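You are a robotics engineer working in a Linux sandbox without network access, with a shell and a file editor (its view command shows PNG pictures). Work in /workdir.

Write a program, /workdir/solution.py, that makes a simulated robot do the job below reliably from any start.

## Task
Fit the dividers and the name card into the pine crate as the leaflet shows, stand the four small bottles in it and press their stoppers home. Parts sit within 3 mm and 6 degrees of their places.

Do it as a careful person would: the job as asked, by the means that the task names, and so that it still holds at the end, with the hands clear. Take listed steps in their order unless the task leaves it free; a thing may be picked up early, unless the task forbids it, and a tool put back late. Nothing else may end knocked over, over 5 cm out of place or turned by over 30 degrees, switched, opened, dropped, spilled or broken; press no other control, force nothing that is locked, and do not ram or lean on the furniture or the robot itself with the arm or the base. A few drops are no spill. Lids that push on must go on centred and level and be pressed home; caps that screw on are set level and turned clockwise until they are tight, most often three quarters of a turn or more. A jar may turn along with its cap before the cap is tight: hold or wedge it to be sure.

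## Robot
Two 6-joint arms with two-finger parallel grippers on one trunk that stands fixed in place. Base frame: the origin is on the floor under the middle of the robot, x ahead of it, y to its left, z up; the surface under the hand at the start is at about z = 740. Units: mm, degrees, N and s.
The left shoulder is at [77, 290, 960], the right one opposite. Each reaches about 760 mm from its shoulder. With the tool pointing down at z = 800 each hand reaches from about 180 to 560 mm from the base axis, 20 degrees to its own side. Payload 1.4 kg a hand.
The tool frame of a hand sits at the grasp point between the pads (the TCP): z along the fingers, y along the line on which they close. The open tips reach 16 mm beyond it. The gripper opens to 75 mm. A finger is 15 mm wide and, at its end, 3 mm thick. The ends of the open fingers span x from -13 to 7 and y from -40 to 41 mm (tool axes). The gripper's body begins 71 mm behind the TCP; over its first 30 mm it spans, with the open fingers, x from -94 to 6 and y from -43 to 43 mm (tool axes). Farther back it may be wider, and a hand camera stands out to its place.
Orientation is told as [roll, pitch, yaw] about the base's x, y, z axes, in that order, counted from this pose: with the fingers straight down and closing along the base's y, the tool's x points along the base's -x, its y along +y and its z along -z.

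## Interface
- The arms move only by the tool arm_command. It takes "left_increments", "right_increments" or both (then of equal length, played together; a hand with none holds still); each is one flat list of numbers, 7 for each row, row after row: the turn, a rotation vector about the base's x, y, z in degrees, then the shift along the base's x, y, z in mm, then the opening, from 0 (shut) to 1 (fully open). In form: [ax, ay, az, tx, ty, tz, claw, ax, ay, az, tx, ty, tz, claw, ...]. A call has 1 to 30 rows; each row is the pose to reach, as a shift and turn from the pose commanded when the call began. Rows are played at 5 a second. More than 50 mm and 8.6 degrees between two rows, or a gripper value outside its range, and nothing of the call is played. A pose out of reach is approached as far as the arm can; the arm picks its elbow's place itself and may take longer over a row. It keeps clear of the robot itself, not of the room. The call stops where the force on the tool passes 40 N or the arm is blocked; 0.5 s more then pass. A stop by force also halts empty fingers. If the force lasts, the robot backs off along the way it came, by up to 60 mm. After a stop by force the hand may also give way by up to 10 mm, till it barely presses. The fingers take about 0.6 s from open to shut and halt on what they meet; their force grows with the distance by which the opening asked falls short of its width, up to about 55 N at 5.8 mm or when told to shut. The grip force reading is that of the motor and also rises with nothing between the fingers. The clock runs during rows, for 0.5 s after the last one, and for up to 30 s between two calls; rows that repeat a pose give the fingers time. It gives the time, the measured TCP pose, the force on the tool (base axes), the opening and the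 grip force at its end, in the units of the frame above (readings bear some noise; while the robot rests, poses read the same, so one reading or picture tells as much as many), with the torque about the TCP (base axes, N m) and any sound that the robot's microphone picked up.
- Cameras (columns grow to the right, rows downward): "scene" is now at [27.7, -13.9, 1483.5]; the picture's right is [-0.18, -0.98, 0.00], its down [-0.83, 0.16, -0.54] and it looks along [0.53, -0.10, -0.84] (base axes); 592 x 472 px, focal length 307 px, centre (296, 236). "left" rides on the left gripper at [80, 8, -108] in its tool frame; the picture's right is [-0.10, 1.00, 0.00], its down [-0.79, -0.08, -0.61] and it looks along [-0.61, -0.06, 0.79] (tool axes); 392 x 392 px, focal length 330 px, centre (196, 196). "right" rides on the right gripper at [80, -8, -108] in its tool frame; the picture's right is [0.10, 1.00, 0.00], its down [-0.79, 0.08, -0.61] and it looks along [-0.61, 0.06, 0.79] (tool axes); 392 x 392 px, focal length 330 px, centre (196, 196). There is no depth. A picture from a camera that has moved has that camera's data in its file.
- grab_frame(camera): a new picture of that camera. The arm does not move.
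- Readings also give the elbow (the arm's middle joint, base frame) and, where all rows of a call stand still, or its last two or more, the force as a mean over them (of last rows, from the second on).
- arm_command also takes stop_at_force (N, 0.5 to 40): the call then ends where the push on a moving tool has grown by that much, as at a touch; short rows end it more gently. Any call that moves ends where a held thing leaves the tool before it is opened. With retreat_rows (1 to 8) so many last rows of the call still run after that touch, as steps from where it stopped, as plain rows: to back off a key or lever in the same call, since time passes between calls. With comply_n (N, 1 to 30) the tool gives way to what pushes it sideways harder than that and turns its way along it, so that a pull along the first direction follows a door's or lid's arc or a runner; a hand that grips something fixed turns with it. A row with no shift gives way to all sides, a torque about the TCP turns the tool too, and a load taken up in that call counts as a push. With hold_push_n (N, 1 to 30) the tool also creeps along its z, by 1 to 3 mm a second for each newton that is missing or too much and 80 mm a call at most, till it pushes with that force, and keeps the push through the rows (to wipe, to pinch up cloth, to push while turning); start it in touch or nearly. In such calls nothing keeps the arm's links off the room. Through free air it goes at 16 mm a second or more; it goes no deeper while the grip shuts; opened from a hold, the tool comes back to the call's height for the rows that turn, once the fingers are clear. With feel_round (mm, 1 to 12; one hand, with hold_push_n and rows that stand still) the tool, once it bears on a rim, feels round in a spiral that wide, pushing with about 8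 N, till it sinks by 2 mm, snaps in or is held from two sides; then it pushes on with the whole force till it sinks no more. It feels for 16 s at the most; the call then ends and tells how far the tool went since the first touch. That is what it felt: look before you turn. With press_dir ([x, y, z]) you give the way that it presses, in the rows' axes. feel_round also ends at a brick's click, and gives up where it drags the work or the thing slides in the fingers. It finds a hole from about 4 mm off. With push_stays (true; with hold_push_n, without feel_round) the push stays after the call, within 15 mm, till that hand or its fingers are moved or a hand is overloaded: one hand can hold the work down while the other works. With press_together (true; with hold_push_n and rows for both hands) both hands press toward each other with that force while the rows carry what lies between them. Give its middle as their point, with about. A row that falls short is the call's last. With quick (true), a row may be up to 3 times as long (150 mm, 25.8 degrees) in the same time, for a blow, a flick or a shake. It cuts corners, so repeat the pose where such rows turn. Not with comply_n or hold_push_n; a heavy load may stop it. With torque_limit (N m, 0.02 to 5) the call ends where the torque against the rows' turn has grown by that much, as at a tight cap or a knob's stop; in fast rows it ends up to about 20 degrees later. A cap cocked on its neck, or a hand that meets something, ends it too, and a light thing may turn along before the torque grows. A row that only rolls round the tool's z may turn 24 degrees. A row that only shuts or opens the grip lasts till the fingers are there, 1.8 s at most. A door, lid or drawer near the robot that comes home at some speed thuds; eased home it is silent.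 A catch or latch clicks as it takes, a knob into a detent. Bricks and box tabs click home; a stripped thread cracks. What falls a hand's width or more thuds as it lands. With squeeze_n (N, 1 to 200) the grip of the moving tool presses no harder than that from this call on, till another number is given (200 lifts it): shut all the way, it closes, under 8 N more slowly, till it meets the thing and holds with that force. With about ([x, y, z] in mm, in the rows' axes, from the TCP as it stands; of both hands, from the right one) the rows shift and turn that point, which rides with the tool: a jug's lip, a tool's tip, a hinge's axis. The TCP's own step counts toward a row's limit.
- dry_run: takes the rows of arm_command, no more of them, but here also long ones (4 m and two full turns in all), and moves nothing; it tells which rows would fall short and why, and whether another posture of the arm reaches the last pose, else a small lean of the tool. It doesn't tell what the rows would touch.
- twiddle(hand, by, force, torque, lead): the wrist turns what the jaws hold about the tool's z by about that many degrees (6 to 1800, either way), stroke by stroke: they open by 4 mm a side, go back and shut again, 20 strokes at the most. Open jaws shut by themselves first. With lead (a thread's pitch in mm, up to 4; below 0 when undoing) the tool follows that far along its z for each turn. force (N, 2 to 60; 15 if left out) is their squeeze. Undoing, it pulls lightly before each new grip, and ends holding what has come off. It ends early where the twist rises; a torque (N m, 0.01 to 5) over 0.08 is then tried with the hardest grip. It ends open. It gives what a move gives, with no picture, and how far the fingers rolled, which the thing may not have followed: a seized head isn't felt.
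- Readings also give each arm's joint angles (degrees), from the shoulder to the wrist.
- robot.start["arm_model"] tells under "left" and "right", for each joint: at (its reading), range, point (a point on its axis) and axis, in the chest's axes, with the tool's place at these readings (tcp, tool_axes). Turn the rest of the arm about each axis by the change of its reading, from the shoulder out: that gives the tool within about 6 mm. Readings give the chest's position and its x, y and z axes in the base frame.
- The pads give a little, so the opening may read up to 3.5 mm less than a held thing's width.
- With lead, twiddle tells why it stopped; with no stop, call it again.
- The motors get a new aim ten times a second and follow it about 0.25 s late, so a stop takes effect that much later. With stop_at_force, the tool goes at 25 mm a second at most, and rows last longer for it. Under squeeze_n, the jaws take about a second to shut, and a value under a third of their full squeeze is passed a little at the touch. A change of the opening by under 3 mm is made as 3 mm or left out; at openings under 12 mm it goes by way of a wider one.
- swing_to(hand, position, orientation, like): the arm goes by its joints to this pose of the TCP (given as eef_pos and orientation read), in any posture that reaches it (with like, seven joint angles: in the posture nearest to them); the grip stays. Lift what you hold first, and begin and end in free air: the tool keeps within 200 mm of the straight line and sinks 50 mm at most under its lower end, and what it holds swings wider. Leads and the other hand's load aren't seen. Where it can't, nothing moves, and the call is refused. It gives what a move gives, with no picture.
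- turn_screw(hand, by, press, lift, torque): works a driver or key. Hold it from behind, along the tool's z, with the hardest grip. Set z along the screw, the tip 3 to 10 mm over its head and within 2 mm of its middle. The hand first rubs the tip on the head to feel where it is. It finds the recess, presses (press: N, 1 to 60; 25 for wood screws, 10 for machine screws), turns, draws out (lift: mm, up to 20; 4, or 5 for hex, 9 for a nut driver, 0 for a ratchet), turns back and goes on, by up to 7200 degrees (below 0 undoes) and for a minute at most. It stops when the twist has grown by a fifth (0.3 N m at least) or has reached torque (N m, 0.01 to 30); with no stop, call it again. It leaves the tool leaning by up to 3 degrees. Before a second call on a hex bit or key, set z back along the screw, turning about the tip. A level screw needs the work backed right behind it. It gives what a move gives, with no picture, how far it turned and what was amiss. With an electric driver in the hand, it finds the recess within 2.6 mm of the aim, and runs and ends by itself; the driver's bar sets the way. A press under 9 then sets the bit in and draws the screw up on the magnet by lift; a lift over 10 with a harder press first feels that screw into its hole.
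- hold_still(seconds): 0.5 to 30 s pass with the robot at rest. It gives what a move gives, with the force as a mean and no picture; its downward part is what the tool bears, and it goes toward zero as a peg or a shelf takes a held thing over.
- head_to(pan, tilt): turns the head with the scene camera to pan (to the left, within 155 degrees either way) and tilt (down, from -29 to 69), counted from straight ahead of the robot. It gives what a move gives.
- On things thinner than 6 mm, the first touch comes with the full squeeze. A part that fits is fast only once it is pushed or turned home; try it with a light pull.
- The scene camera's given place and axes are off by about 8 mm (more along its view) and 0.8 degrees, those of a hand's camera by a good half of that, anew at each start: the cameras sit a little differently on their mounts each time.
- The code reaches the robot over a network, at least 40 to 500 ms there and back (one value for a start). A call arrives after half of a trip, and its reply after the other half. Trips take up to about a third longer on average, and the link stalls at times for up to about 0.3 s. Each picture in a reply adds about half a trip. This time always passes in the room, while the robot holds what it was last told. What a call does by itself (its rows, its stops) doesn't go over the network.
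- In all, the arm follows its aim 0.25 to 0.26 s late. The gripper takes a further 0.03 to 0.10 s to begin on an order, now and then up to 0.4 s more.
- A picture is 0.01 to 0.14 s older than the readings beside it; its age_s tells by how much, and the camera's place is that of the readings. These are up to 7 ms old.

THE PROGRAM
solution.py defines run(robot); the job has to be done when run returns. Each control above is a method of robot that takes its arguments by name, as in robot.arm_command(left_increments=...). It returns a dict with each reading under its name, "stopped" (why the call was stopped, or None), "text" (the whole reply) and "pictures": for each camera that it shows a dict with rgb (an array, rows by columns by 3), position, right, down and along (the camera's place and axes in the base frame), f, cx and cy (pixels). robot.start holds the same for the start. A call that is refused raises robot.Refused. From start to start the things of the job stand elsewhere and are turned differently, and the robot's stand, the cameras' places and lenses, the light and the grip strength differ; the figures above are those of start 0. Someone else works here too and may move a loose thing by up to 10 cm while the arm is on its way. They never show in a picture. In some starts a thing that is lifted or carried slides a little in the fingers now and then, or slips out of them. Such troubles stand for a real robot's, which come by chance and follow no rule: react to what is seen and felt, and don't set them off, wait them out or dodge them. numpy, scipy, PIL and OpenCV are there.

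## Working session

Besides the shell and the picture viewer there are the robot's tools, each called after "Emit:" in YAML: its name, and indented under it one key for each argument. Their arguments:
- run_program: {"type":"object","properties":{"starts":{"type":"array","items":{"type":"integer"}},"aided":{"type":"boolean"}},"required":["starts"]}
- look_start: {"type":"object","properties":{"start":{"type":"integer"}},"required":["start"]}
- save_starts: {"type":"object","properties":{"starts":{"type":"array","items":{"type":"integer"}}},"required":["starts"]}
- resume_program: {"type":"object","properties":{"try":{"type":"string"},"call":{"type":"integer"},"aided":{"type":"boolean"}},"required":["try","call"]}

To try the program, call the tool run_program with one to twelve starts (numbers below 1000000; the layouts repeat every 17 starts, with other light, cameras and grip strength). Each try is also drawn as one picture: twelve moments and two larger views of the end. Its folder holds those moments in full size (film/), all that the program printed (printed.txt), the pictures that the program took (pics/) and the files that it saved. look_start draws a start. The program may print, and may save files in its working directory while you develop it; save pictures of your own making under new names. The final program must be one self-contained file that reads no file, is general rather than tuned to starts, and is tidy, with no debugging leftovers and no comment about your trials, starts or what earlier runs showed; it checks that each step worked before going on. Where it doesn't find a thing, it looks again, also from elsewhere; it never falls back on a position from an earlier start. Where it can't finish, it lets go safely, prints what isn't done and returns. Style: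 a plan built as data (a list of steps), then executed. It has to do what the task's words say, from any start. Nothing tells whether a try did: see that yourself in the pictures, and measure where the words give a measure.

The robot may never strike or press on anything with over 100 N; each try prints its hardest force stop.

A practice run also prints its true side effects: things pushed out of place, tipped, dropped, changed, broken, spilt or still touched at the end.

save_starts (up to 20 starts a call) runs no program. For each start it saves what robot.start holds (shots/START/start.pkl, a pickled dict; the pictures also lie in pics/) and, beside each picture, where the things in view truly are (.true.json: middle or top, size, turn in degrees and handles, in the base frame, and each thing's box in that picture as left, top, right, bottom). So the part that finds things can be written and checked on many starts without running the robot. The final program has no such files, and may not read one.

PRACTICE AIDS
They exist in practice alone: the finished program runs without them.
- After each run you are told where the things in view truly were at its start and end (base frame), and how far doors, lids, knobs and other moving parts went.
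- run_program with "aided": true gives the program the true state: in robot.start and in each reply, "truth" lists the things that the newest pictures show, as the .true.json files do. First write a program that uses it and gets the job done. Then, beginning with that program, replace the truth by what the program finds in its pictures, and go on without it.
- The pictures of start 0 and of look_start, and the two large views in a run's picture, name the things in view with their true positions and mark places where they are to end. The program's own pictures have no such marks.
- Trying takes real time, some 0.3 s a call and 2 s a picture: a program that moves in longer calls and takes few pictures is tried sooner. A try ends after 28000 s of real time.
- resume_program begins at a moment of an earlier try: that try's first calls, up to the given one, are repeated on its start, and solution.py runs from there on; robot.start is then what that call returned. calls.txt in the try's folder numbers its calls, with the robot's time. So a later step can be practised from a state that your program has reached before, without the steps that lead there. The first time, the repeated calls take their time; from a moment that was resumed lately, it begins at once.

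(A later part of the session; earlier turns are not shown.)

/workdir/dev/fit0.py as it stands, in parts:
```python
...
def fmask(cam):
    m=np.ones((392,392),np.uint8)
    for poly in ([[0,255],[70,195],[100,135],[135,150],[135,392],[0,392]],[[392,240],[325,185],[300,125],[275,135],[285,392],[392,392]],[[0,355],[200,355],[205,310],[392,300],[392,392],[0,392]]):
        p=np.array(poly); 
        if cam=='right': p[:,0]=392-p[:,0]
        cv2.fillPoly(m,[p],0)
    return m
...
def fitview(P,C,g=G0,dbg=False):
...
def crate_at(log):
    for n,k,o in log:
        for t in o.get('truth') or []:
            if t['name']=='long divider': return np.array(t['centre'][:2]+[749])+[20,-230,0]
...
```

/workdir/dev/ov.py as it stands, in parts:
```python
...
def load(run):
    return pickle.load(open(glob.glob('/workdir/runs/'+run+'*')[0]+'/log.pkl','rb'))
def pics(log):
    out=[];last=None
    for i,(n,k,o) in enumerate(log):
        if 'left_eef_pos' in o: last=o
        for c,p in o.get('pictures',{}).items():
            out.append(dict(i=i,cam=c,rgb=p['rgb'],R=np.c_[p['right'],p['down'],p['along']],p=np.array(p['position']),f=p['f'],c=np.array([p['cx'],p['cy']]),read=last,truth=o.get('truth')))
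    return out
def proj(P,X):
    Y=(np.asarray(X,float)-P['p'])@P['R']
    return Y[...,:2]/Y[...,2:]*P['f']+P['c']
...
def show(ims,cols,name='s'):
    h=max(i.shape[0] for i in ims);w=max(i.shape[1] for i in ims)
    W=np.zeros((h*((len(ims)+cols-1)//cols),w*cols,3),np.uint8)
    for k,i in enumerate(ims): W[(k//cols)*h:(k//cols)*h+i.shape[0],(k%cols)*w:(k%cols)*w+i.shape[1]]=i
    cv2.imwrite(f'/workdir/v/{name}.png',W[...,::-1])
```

```bash
cd /workdir; cat dev/fit0.py; cat dev/ov.py; cat dev/sheet.py; cat dev/safe.py
```

```text
from ov import *
from scipy.ndimage import map_coordinates, gaussian_filter1d
def crate_edges(g):
    ox,oy,h,ix,iy,fz=g[:6]
    E=[]
    for s in (1,-1):
        E+=[([s*ox,-oy,h],[s*ox,oy,h],[s,0,0],[0,0,1],0),([-ox,s*oy,h],[ox,s*oy,h],[0,s,0],[0,0,1],0)]
        E+=[([s*ix,-iy,h],[s*ix,iy,h],[-s,0,0],[0,0,1],1),([-ix,s*iy,h],[ix,s*iy,h],[0,-s,0],[0,0,1],1)]
        E+=[([s*ox,-30,0],[s*ox,30,0],[s,0,0],[0,0,-1],2),([-25,s*oy,0],[25,s*oy,0],[0,s,0],[0,0,-1],2)]
        for t in (1,-1): E+=[([s*ox,t*oy,12],[s*ox,t*oy,h],[s,0,0],[0,t,0],0)]
    return E
def samples(g,n=24):
    X=[];T=[];A=[];B=[];K=[]
    for a,b,na,nb,k in crate_edges(g):
        a=np.array(a,float);b=np.array(b,float);m=n if (abs(a[2]-b[2])<1 and k<2) else n//2
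        for t in np.linspace(.04,.96,m): X.append(a+(b-a)*t);T.append((b-a)/np.linalg.norm(b-a));A.append(na);B.append(nb);K.append(k)
    return [np.array(v,float) for v in (X,T,A,B,K)]
def hit(c,X,lo,hi):
    d=X-c;d=np.where(np.abs(d)<1e-9,1e-9,d)
    t0=(np.array(lo)-c)/d;t1=(np.array(hi)-c)/d
    a=np.minimum(t0,t1).max(1);b=np.maximum(t0,t1).min(1)
    return (a<b)&(a<1-1.5/np.linalg.norm(d,axis=1))&(b>0)
def fmask(cam):
    m=np.ones((392,392),np.uint8)
    for poly in ([[0,255],[70,195],[100,135],[135,150],[135,392],[0,392]],[[392,240],[325,185],[300,125],[275,135],[285,392],[392,392]],[[0,355],[200,355],[205,310],[392,300],[392,392],[0,392]]):
        p=np.array(poly); 
        if cam=='right': p[:,0]=392-p[:,0]
        cv2.fillPoly(m,[p],0)
    return m
def feat(rgb):
    L=rgb.astype(np.float32)+12
    return L
def search(F,uv,n,reach,mode):
    s=np.arange(-reach-3,reach+3.01,.5);t=np.c_[-n[:,1],n[:,0]]
    P=uv[:,None,None]+s[None,:,None,None]*n[:,None,None]+np.arange(-2,3)[None,None,:,None]*t[:,None,None]-.5
    V=cv2.remap(F,P[...,0].reshape(len(uv),-1).astype(np.float32),P[...,1].reshape(len(uv),-1).astype(np.float32),cv2.INTER_LINEAR,borderMode=cv2.BORDER_REPLICATE).reshape(len(uv),len(s),5,3).mean(2)
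    G=gaussian_filter1d(np.log(V) if mode=='green' else V/V.mean((1,2),keepdims=True),1.6,axis=1,order=1)*2
    if mode=='green': S=(G[...,1]-G[...,0])*3
    else: S=np.linalg.norm(G,axis=2)
    a,b,c=S[:,:-2],S[:,1:-1],S[:,2:]
    pk=(b>a)&(b>=c)&(b>0.035)&(np.abs(s[1:-1])<=reach)
    off=s[1:-1]+.25*(a-c)/np.minimum(a-2*b+c,-1e-9)
    return off,np.where(pk,b,0)
G0=np.array([65.5,74.5,70,57.5,67.5,8,1.0])
def contour(g,c,S):
    X,T,A,B,K=S
    v=c-X;v/=np.linalg.norm(v,axis=1)[:,None]
    fa=(A*v).sum(1);fb=(B*v).sum(1)
    sil=(fa>0)!=(fb>0)
    N=np.cross(T,v);N/=np.linalg.norm(N,axis=1)[:,None];N*=np.sign((N*(A+B)).sum(1))[:,None]
    r=g[6]
    mid=(A+B)/2**.5
    w=np.clip(np.minimum(fa,fb)/.7,0,1)[:,None]
    D=N*(1-w)+mid*w;D/=np.linalg.norm(D,axis=1)[:,None]
    Y=X-r*(A+B)+r*D
    return Y,N,sil,(fa>0)|(fb>0),np.minimum(abs(fa),abs(fb))
def fitview(P,C,g=G0,dbg=False):
    F=feat(P['rgb']);M=fmask(P['cam']);S=samples(g)
    tcp=np.array(P['read'][P['cam']+'_eef_pos'])
    def pose(x):
        R=rot(x[:3]);return dict(P,R=R@P['R'],p=tcp+R@(P['p']-tcp)+x[3:]-C)
    x=np.zeros(6);W=1/np.array([4,4,4,8,8,8.])
    ox,oy,h,ix,iy=g[:5]
    for reach,mode in [(30,'green'),(15,'green'),(7,'green'),(4,'any'),(2.5,'any'),(2,'any')]:
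        Q=pose(x);Y,N,sil,vis,graze=contour(g,Q['p'],S);K=S[4]
        for lo,hi in [([ix,-oy,0],[ox,oy,h]),([-ox,-oy,0],[-ix,oy,h]),([-ox,iy,0],[ox,oy,h]),([-ox,-oy,0],[ox,-iy,h]),([-ox-12,-40,25],[-ox,40,55])]:
            vis&=~hit(Q['p'],S[0],lo,hi)
        uv=proj(Q,Y);vis&=(uv.min(1)>4)&(uv.max(1)<388)
        vis&=M[np.clip(uv[:,1],0,391).astype(int),np.clip(uv[:,0],0,391).astype(int)]>0
        if mode=='green': vis&=sil&(K!=1)
        else: vis&=(graze>.08)&(sil|(K==1))
        Y=Y[vis];uv=uv[vis]
        if len(Y)<10: return None
        t=proj(Q,Y+S[1][vis])-uv;t/=np.linalg.norm(t,axis=1)[:,None];n=np.c_[-t[:,1],t[:,0]]
        n*=np.sign(((proj(Q,Y+N[vis])-uv)*n).sum(1))[:,None]
        off,st=search(F,uv,n,reach,mode)
        st=np.where(st>.4*st.max(1,keepdims=True),st,0)
        for sc in reach*np.array([.6,.4,.25,.2,.2]):
            f=lambda x:((proj(pose(x),Y)-uv)*n).sum(1)
            r0=f(x);J=np.array([(f(x+e*.01)-r0)/.01 for e in np.eye(6)]).T
            d=off-r0[:,None];k=np.argmax(st/(1+(d/sc)**2),1);i=np.arange(len(k))
            d=d[i,k];w=(st[i,k]>0)/(1+(d/sc)**2)**2/max(sc,.4)**2/3
            H=J.T@(J*w[:,None])+np.diag(W**2)
            x=x+np.linalg.solve(H,J.T@(w*d)-W**2*x)
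    good=(st[i,k]>0)&(abs(d)<1)
    Q=pose(x)
    return dict(x=x,Q=Q,idx=np.where(vis)[0][good],uv=(uv+n*off[i,k][:,None])[good],n=n[good],frac=good.mean(),rms=d[good].std(),cov=np.linalg.inv(H))
def crate_at(log):
    for n,k,o in log:
        for t in o.get('truth') or []:
            if t['name']=='long divider': return np.array(t['centre'][:2]+[749])+[20,-230,0]
if __name__=='__main__':
    np.set_printoptions(precision=1,suppress=True,linewidth=170)
    log=load('005_start7');C=crate_at(log);ims=[]
    for P in pics(log):
        if P['cam']=='scene' or P['i']==0: continue
        r=fitview(P,C)
        if r is None: continue
        print(P['i'],P['cam'],r['x'],len(r['idx']),'%.2f %.2f'%(r['frac'],r['rms']),np.sqrt(np.diag(r['cov'])),ang(P['cam'],P['read'][P['cam']+'_joint angles']))
        im=draw(r['Q'],[e[:2] for e in crate_edges(G0)],1)
        for u in r['uv']: im[int(u[1]),int(u[0])]=(0,255,255)
        ims.append(im)
    show(ims[::3][:12],4)
import pickle,sys,glob,cv2
from kin import *
def load(run):
    return pickle.load(open(glob.glob('/workdir/runs/'+run+'*')[0]+'/log.pkl','rb'))
def pics(log):
    out=[];last=None
    for i,(n,k,o) in enumerate(log):
        if 'left_eef_pos' in o: last=o
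        for c,p in o.get('pictures',{}).items():
            out.append(dict(i=i,cam=c,rgb=p['rgb'],R=np.c_[p['right'],p['down'],p['along']],p=np.array(p['position']),f=p['f'],c=np.array([p['cx'],p['cy']]),read=last,truth=o.get('truth')))
    return out
def proj(P,X):
    Y=(np.asarray(X,float)-P['p'])@P['R']
    return Y[...,:2]/Y[...,2:]*P['f']+P['c']
def box(x0,x1,y0,y1,z0,z1):
    E=[]
    for a in (x0,x1):
        for b in (y0,y1): E.append(([a,b,z0],[a,b,z1]))
        for c in (z0,z1): E.append(([a,y0,c],[a,y1,c]))
    for b in (y0,y1):
        for c in (z0,z1): E.append(([x0,b,c],[x1,b,c]))
    return E
def draw(P,E,sc=3,col=(255,0,255)):
    im=cv2.resize(P['rgb'],None,fx=sc,fy=sc,interpolation=cv2.INTER_CUBIC)
    for a,b in E:
        u=proj(P,[a,b])*sc-0.5
        cv2.line(im,tuple((u[0]*16).astype(int)),tuple((u[1]*16).astype(int)),col,1,cv2.LINE_AA,4)
    return im
def show(ims,cols,name='s'):
    h=max(i.shape[0] for i in ims);w=max(i.shape[1] for i in ims)
    W=np.zeros((h*((len(ims)+cols-1)//cols),w*cols,3),np.uint8)
    for k,i in enumerate(ims): W[(k//cols)*h:(k//cols)*h+i.shape[0],(k%cols)*w:(k%cols)*w+i.shape[1]]=i
    cv2.imwrite(f'/workdir/v/{name}.png',W[...,::-1])
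import sys,glob,os
from PIL import Image,ImageDraw
def sheet(files,out,cols=3,sc=1.5):
    ims=[Image.open(f).convert('RGB') for f in files]
    w=int(max(i.width for i in ims)*sc);h=int(max(i.height for i in ims)*sc)
    W=Image.new('RGB',(w*cols,h*((len(ims)+cols-1)//cols)))
    for k,(i,f) in enumerate(zip(ims,files)):
        i=i.resize((int(i.width*sc),int(i.height*sc)),Image.BICUBIC)
        ImageDraw.Draw(i).text((3,3),os.path.basename(f),fill=(255,255,0))
        W.paste(i,((k%cols)*w,(k//cols)*h))
    W.save(out)
if __name__=='__main__':
    run=glob.glob('/workdir/runs/'+sys.argv[1]+'*')[0]
    cols=int(sys.argv[2]);sc=float(sys.argv[3])
    fs=[]
    allf=sorted(glob.glob(run+'/pics/*.png'),key=lambda f:int(os.path.basename(f).split('_')[0]))
    for a in sys.argv[4:]:
        lo,hi=(a.split('-')+[a])[:2]
        fs+=[f for f in allf if int(lo)<=int(os.path.basename(f).split('_')[0])<=int(hi)]
    sheet(fs,'/workdir/v/s.png',cols,sc)
from kin import *
CAM={'left':np.array([80,8,-108.]),'right':np.array([80,-8,-108.])}
SPH=np.array([[-3,38,8,10],[-3,-38,8,10],[-10,45,-20,18],[-10,-45,-20,18],[-20,52,-55,28],[-20,-52,-55,28],[-65,52,-60,28],[-65,-52,-60,28],[-20,0,-86,30],[-70,0,-86,30],[-44,0,-125,40],[-44,0,-166,45],[-44,0,-210,55],[85,0,-112,30],[45,0,-130,15],[10,0,-145,15]],float)
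def clear(truth,R,p):
    X=p+SPH[:,:3]@R.T;r=SPH[:,3];m=(X[:,2]-r-749).min()
    for t in truth:
        if 'board' in t['name']: continue
        c=np.array(t['centre']);s=np.array(t['size'])/2
        if t['tilt']>45: s=np.array([100,100,30])
        Y=np.abs((X-c)@Rz(t['yaw']))-s
        m=min(m,(np.linalg.norm(np.maximum(Y,0),axis=1)+np.minimum(Y.max(1),0)-r).min())
    return min(m,(700-X[:,0]-r).min())
def pathok(h,truth,A,B,mar=15):
    v=rv(B[0]@A[0].T)
    for t in np.linspace(0,1,25)[1:]:
        R=rot(v*t)@A[0];p=A[1]+(B[1]-A[1])*t
        a=ik(h,R,p)
        if a is None or np.any(a<LIM[:,0]+1) or np.any(a>LIM[:,1]-1) or clear(truth,R,p)<mar: return False
    return True
def gojoint(d,h,a1,claw=None,hold=0):
    a0=ik(h,*d.cmd[h]);n=int(np.ceil(np.abs(a1-a0).max()/3.0))+1
    if claw is not None: d.claw[h]=claw
    P=[fk(h,a0+(a1-a0)*(i+1)/n) for i in range(n)];P+=[P[-1]]*hold
    for k in range(0,len(P),30):
        Rc,pc=d.cmd[h]
        rows=[x for R,p in P[k:k+30] for x in [*rv(R@Rc.T),*(p-pc),d.claw[h]]]
        d.cmd[h]=P[k:k+30][-1]
        d.call('arm_command',**{h+'_increments':[float(x) for x in rows]})
def park(d,h):
    s=1 if h=='left' else -1
    gojoint(d,h,np.r_[ik(h,*d.cmd[h])[0],0,-10,80,0,0])
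    gojoint(d,h,np.array([s*55,0,-10,80,0,0.]))
```

View /workdir/start0/pics/000_scene.png

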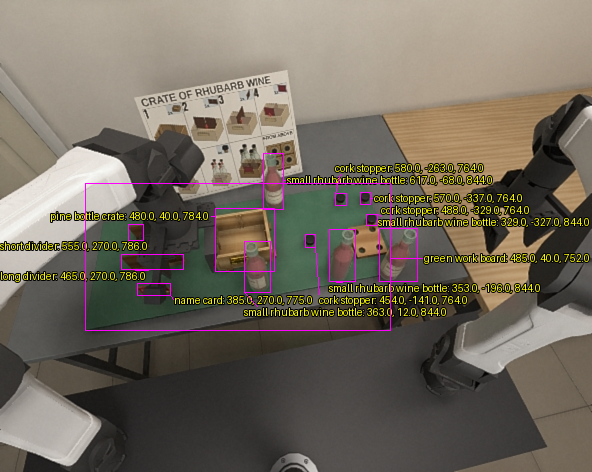

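```bash
cd /workdir; ls runs/004_start7/pics | grep png | tr '\n' ' '; echo; ls runs/003_start7/pics | grep png | tr '\n' ' '; echo; ls runs/006_start7/pics | grep png | tr '\n' ' '; python3 dev/sheet.py 004 5 1.0 1-200; cat dev/km2.py; cat dev/ba.py
```

```text
000_left.png 000_right.png 000_scene.png 002_left.png 004_left.png 007_left.png 009_left.png 011_left.png 014_left.png 016_left.png 019_left.png 021_left.png 024_left.png 026_left.png 029_left.png 031_left.png 033_left.png 036_left.png 038_left.png 041_right.png 043_right.png 045_right.png 048_right.png 049_right.png 050_right.png 053_right.png 054_left.png 056_left.png 057_right.png 058_scene.png 
000_left.png 000_right.png 000_scene.png 018_scene.png 019_left.png 
000_left.png 000_right.png 000_scene.png 063_left.png 065_left.png 068_left.png 070_left.png 073_left.png 077_right.png 079_right.png 081_right.png 084_right.png 086_right.png 090_right.png 093_right.png 095_right.png 098_right.png 100_right.png 103_right.png 107_right.png 109_right.png from km import *
import sys
S=samples(g)
def fkx(h,a,dl):
    R=Rz(a[0]);p=BASE[h]+R@[20,0,0]
    R=R@Ry(a[1]);p=p+R@[0,0,264+dl[0]]
    R=R@Ry(a[2]);p=p+R@[245+dl[1],0,60]
    R=R@Ry(a[3]);p=p+R@[74+dl[2],0,0]
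    R=R@Rz(a[4])@Rx(a[5]);p=p+R@[166.3,0,-44]
    return R@TOOL,p
for run in ('005_start7','005_start0','005_start9','005_start12'):
    log=load(run)
    for h in BASE:
        V=[P for P in D if P['run']==run and P['cam']==h and P['fit'] and P['fit']['frac']>.85]
        Rm,pm=mount(dict(pics(log[:1])[[p['cam'] for p in pics(log[:1])].index(h)]))
        u,_,v=np.linalg.svd(Rm);Rm=u@v
        for P in V:
            R=P['R']@Rm.T;u,_,v=np.linalg.svd(R);R=u@v
            P['a']=ik(h,R,P['p']-R@pm);P['tau']=grav(h,P['a'])
            P['Y']=contour(g,P['fit']['Q']['p'],S)[0][P['fit']['idx']][::2]+P['C']
            P['lag']=ik(h,*log[P['i']][1]['cmd'][h])-P['a']
        def err(z,P):
            R,p=fkx(h,P['a']+z[:6]+z[15:21]*P['tau']+z[21:27]*np.tanh(P['tau']/.05)+z[33:39]*P['lag'],z[30:33])
            B=rot(z[27:30]);R=B@R;p=B@(p-BASE[h])+BASE[h]
            Q=dict(P,R=R@rot(z[6:9])@Rm,p=p+R@(pm+z[9:12])+z[12:15])
            return ((proj(Q,P['Y'])-P['fit']['uv'][::2])*P['fit']['n'][::2]).sum(1)
        print(run,h,len(V),pm,rv(Rm))
        for name,sg in [('base',[0,0,0,0,0]),('comp',[1,0,0,0,0]),('c+backl',[1,1,0,0,0]),('c+brot',[1,0,1,0,0]),('c+len',[1,0,0,1,0]),('c+lag',[1,0,0,0,1]),('all',[1,1,1,1,1])]:
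            pri=np.r_[[3]*6,[.5]*3,[4]*3,[10]*3,np.array([.1,.2,.2,.5,.5,.5])*sg[0],[.5*sg[1]]*6,[1*sg[2]]*3,[3*sg[3]]*3,[.5*sg[4]]*6]
            on=pri>0
            def Z(y):
                z=np.zeros(39);z[on]=y*pri[on];return z
            r=least_squares(lambda y:np.r_[np.concatenate([err(Z(y),P) for P in V])/2,y],np.zeros(on.sum()),method='lm',xtol=1e-3,ftol=1e-3)
            z=Z(r.x);E=np.concatenate([err(z,P) for P in V])
            print('  ',name.ljust(8),'%.2f'%E.std(),end='')
        print('\n   ',z[:6],z[6:12],z[12:15],'\n    comp',z[15:21],'bl',z[21:27],'brot',z[27:30],'len',z[30:33],'lag',z[33:])
from fit0 import *
np.set_printoptions(precision=2,suppress=True,linewidth=170)
D=[]
for run in ('005_start7','005_start0','005_start9','005_start12'):
    log=load(run);C=crate_at(log)
    D+=[dict(P,C=C,run=run) for P in pics(log) if P['cam']!='scene' and P['i']>0]
g=np.array([65.5,74.5,69.3,57.6,66.7,8,0.])
for it in range(4):
    H=np.zeros((7,7));b=np.zeros(7);rr=[]
    for P in D:
        r=P['fit']=fitview(P,P['C'],g)
        if r is None or r['frac']<.6 or len(r['idx'])<60: P['fit']=None;continue
        Q=r['Q']
        def f(z):
            gg=g+z[6:];Y=contour(gg,Q['p'],samples(gg))[0][r['idx']]
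            return ((proj(dict(Q,R=rot(z[:3])@Q['R'],p=Q['p']+z[3:6]),Y)-r['uv'])*r['n']).sum(1)
        r0=f(np.zeros(13));J=np.array([(f(e*.01)-r0)/.01 for e in np.eye(13)]).T
        w=1/(1+(r0/.4)**2);rr.append(r0)
        A=J.T@(J*w[:,None]);c=J.T@(w*r0)
        K=np.linalg.solve(A[:6,:6]+1e-3*np.eye(6),A[:6,6:])
        H+=A[6:,6:]-A[6:,:6]@K;b+=c[6:]-K.T@c[:6]
    H[1,1]+=1e9;H[5,5]+=1e9
    g=g-np.linalg.solve(H,b);rr=np.concatenate(rr)
    print(g,rr.std(),len(rr),sum(P['fit'] is not None for P in D),len(D),np.mean([P['fit']['frac'] for P in D if P['fit']]))
for P in D: del P['rgb']
pickle.dump((g,D),open('cal.pkl','wb'))
S=samples(g);res={}
for P in D:
    r=P['fit']
    if not r: continue
    Y,N,sil,vis,gr=contour(g,r['Q']['p'],S);i=r['idx']
    e=((r['uv']-proj(r['Q'],Y[i]))*r['n']).sum(1)
    for k,v in zip(i,e): res.setdefault((tuple(S[2][k].astype(int).tolist()),tuple(S[3][k].astype(int).tolist()),int(S[4][k]),bool(sil[k])),[]).append(v)
for k in sorted(res): print(k,len(res[k]),'%.2f %.2f'%(np.mean(res[k]),np.std(res[k])))
```

View /workdir/v/s.png

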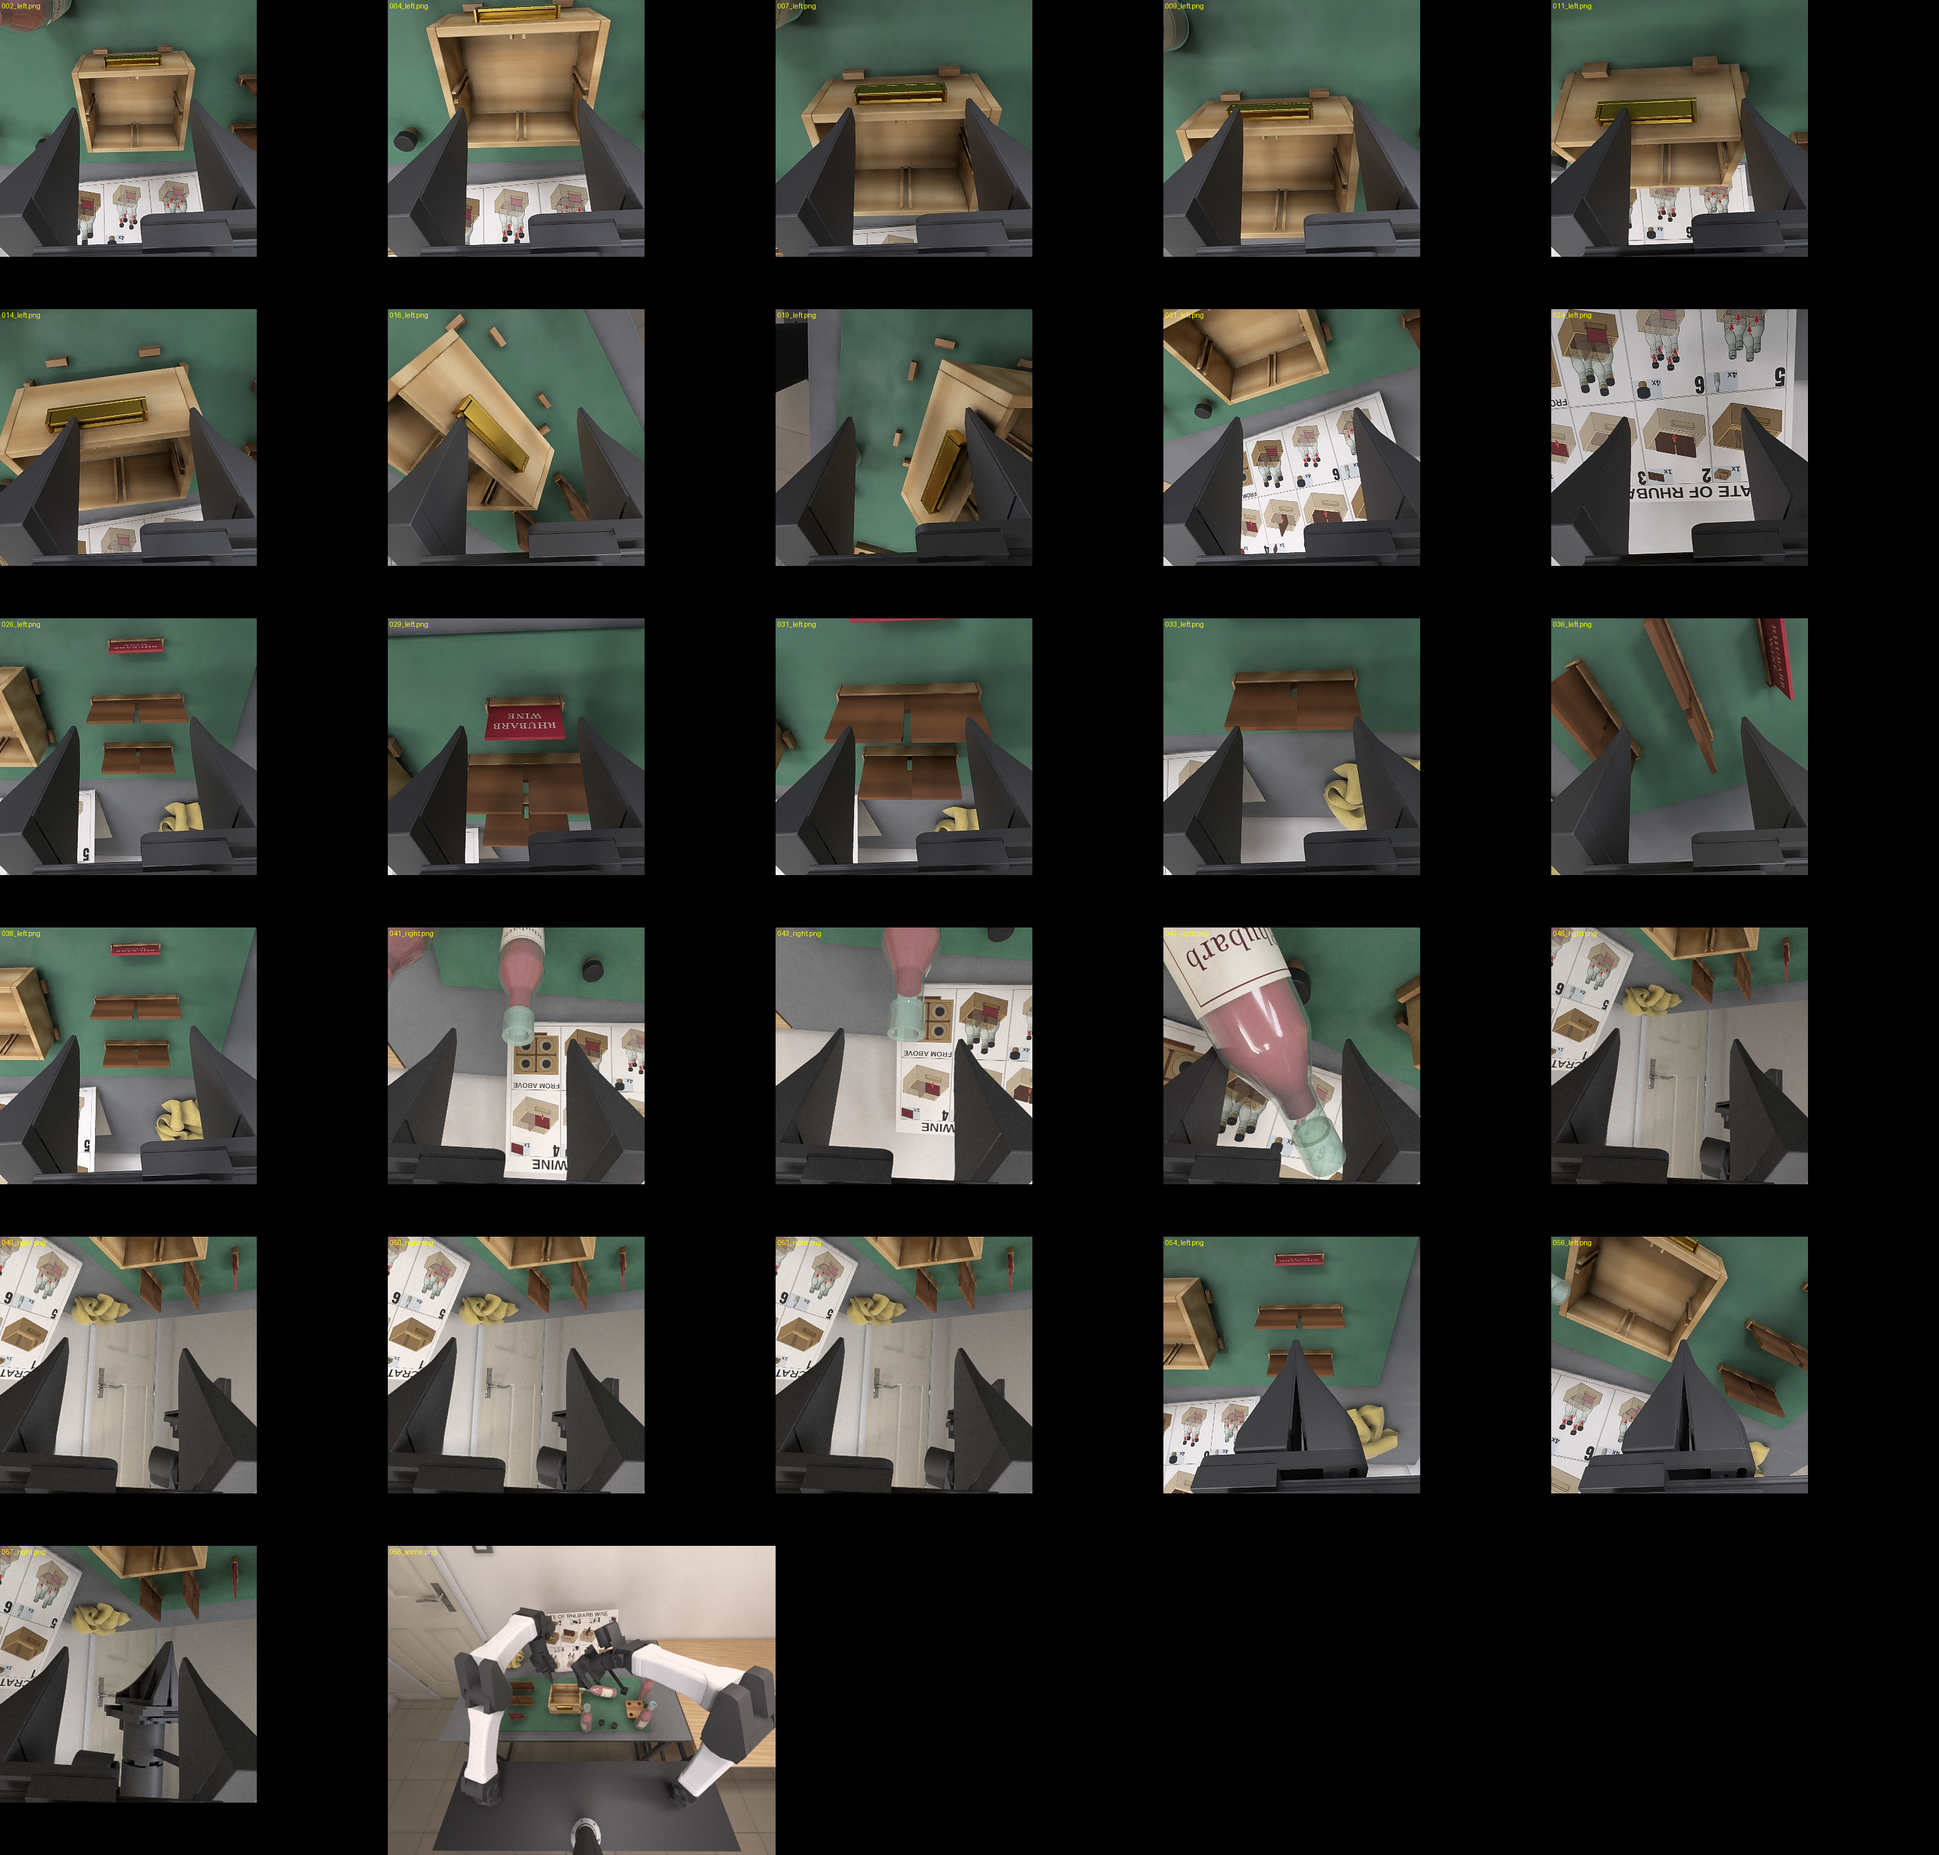

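```bash
cd /workdir; cat > dev/crop.py <<'E'
import sys,glob,cv2,numpy as np
# crop.py sc cols  run:idx_cam:x0,y0,x1,y1 ...
sc=float(sys.argv[1]);cols=int(sys.argv[2]);ims=[]
for a in sys.argv[3:]:
    run,name,*b=a.split(':')
    f=glob.glob('/workdir/runs/'+run+'*')[0]
    f=glob.glob(f+'/pics/'+name+'*.png')[0]
    im=cv2.imread(f)
    if b:
        x0,y0,x1,y1=map(int,b[0].split(','));im=im[y0:y1,x0:x1]
    ims.append(cv2.resize(im,None,fx=sc,fy=sc,interpolation=cv2.INTER_CUBIC))
h=max(i.shape[0] for i in ims);w=max(i.shape[1] for i in ims)
W=np.zeros((h*((len(ims)+cols-1)//cols),w*cols,3),np.uint8)
for k,i in enumerate(ims): W[(k//cols)*h:(k//cols)*h+i.shape[0],(k%cols)*w:(k%cols)*w+i.shape[1]]=i
cv2.imwrite('/workdir/v/s.png',W)
E
python3 dev/crop.py 4.5 2 004:007:50,100,250,220 004:004:100,0,300,120 004:014:50,100,250,220 004:016:60,100,260,270 004:019:200,160,392,330 004:007:120,220,320,350
```

```text
(no output)
```

View /workdir/v/s.png

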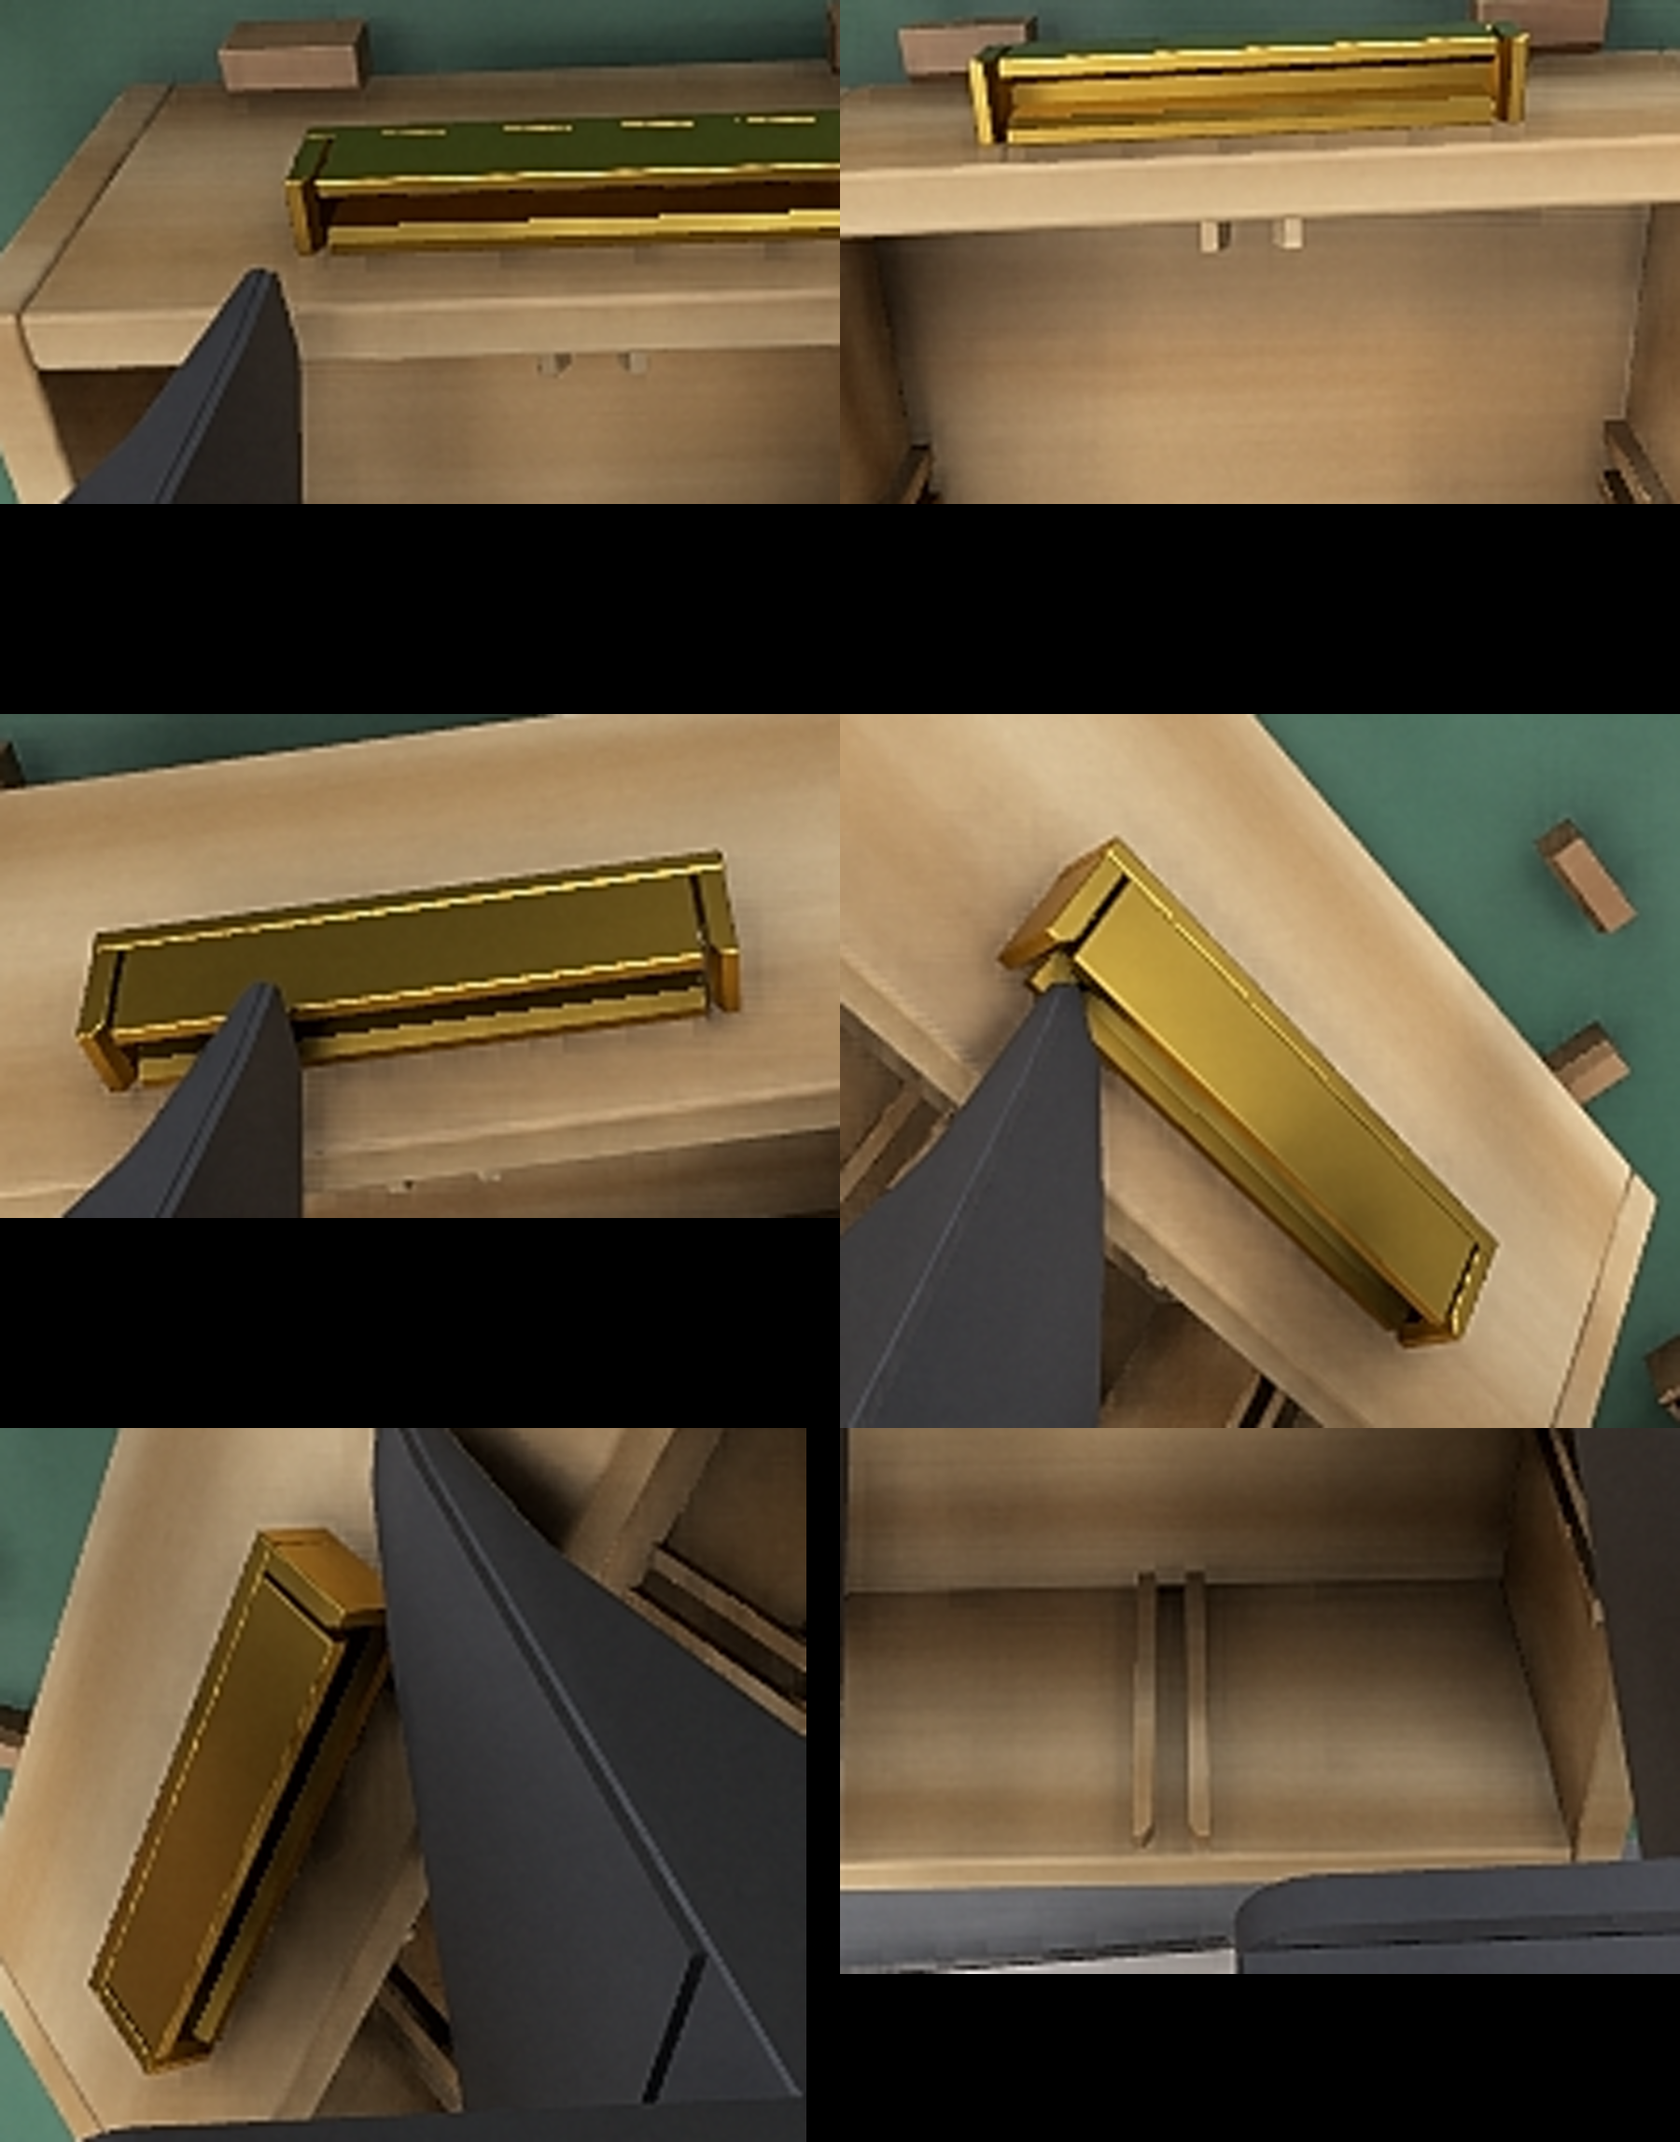

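```bash
cd /workdir/dev; cat > ortho.py <<'E'
from fit0 import *
import os
g=np.array([65.5,74.5,69.3,57.6,66.8,8,0.])
if os.path.exists('views.pkl'): V=pickle.load(open('views.pkl','rb'))
else:
    V=[]
    for run in ('005_start7','005_start0','005_start9','005_start12'):
        log=load(run);C=crate_at(log)
        for P in pics(log):
            if P['cam']=='scene' or P['i']==0: continue
            r=fitview(P,C,g)
            if r and r['frac']>.85 and len(r['idx'])>80:
                Q=r['Q'];V.append(dict(R=Q['R'],p=Q['p'],f=Q['f'],c=Q['c'],rgb=P['rgb'],cam=P['cam'],run=run,i=P['i']))
    pickle.dump(V,open('views.pkl','wb'))
def ortho(V,o,u,v,ur,vr,sc=10,mincos=.25,maxd=400,med=True):
    o,u,v=[np.array(a,float) for a in (o,u,v)]
    U,W=np.meshgrid(np.arange(ur[0],ur[1],1/sc)+.5/sc,np.arange(vr[1],vr[0],-1/sc)-.5/sc)
    X=o+U[...,None]*u+W[...,None]*v;n=np.cross(u,v);S=[]
    for P in V:
        d=P['p']-X.mean((0,1))
        if d@n/np.linalg.norm(d)<mincos or np.linalg.norm(d)>maxd: continue
        uv=(proj(P,X)-.5).astype(np.float32)
        im=cv2.remap(P['rgb'],uv[...,0],uv[...,1],cv2.INTER_CUBIC).astype(np.float32)
        m=cv2.remap(fmask(P['cam']),uv[...,0],uv[...,1],cv2.INTER_NEAREST)
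        im[m==0]=np.nan;S.append(im)
    im=np.nan_to_num(np.nanmean(S,0)).astype(np.uint8).copy()
    for a in range(int(ur[0]),int(ur[1])):
        x=int((a-ur[0])*sc);cv2.line(im,(x,0),(x,4+6*(a%5==0)),(0,255,255),1)
        if a%10==0: cv2.putText(im,str(a),(x-8,24),0,.4,(0,255,255))
    for a in range(int(vr[0]),int(vr[1])):
        y=int((vr[1]-a)*sc);cv2.line(im,(0,y),(4+6*(a%5==0),y),(0,255,255),1)
        if a%10==0: cv2.putText(im,str(a),(12,y+4),0,.4,(0,255,255))
    print(len(S),end=' ')
    return im
if __name__=='__main__':
    import warnings;warnings.simplefilter('ignore')
    ims=[ortho(V,[x,0,0],[0,-1,0],[0,0,1],(-45,45),(15,75),mincos=.2) for x in (-66.5,-75)]
    ims+=[ortho(V,[0,0,z],[0,-1,0],[1,0,0],(-45,45),(-85,-45),mincos=.7) for z in (40,44,48,52)]
    show(ims,2)
E
python3 ortho.py
```

```text
52 50 71 70 66 63 
```

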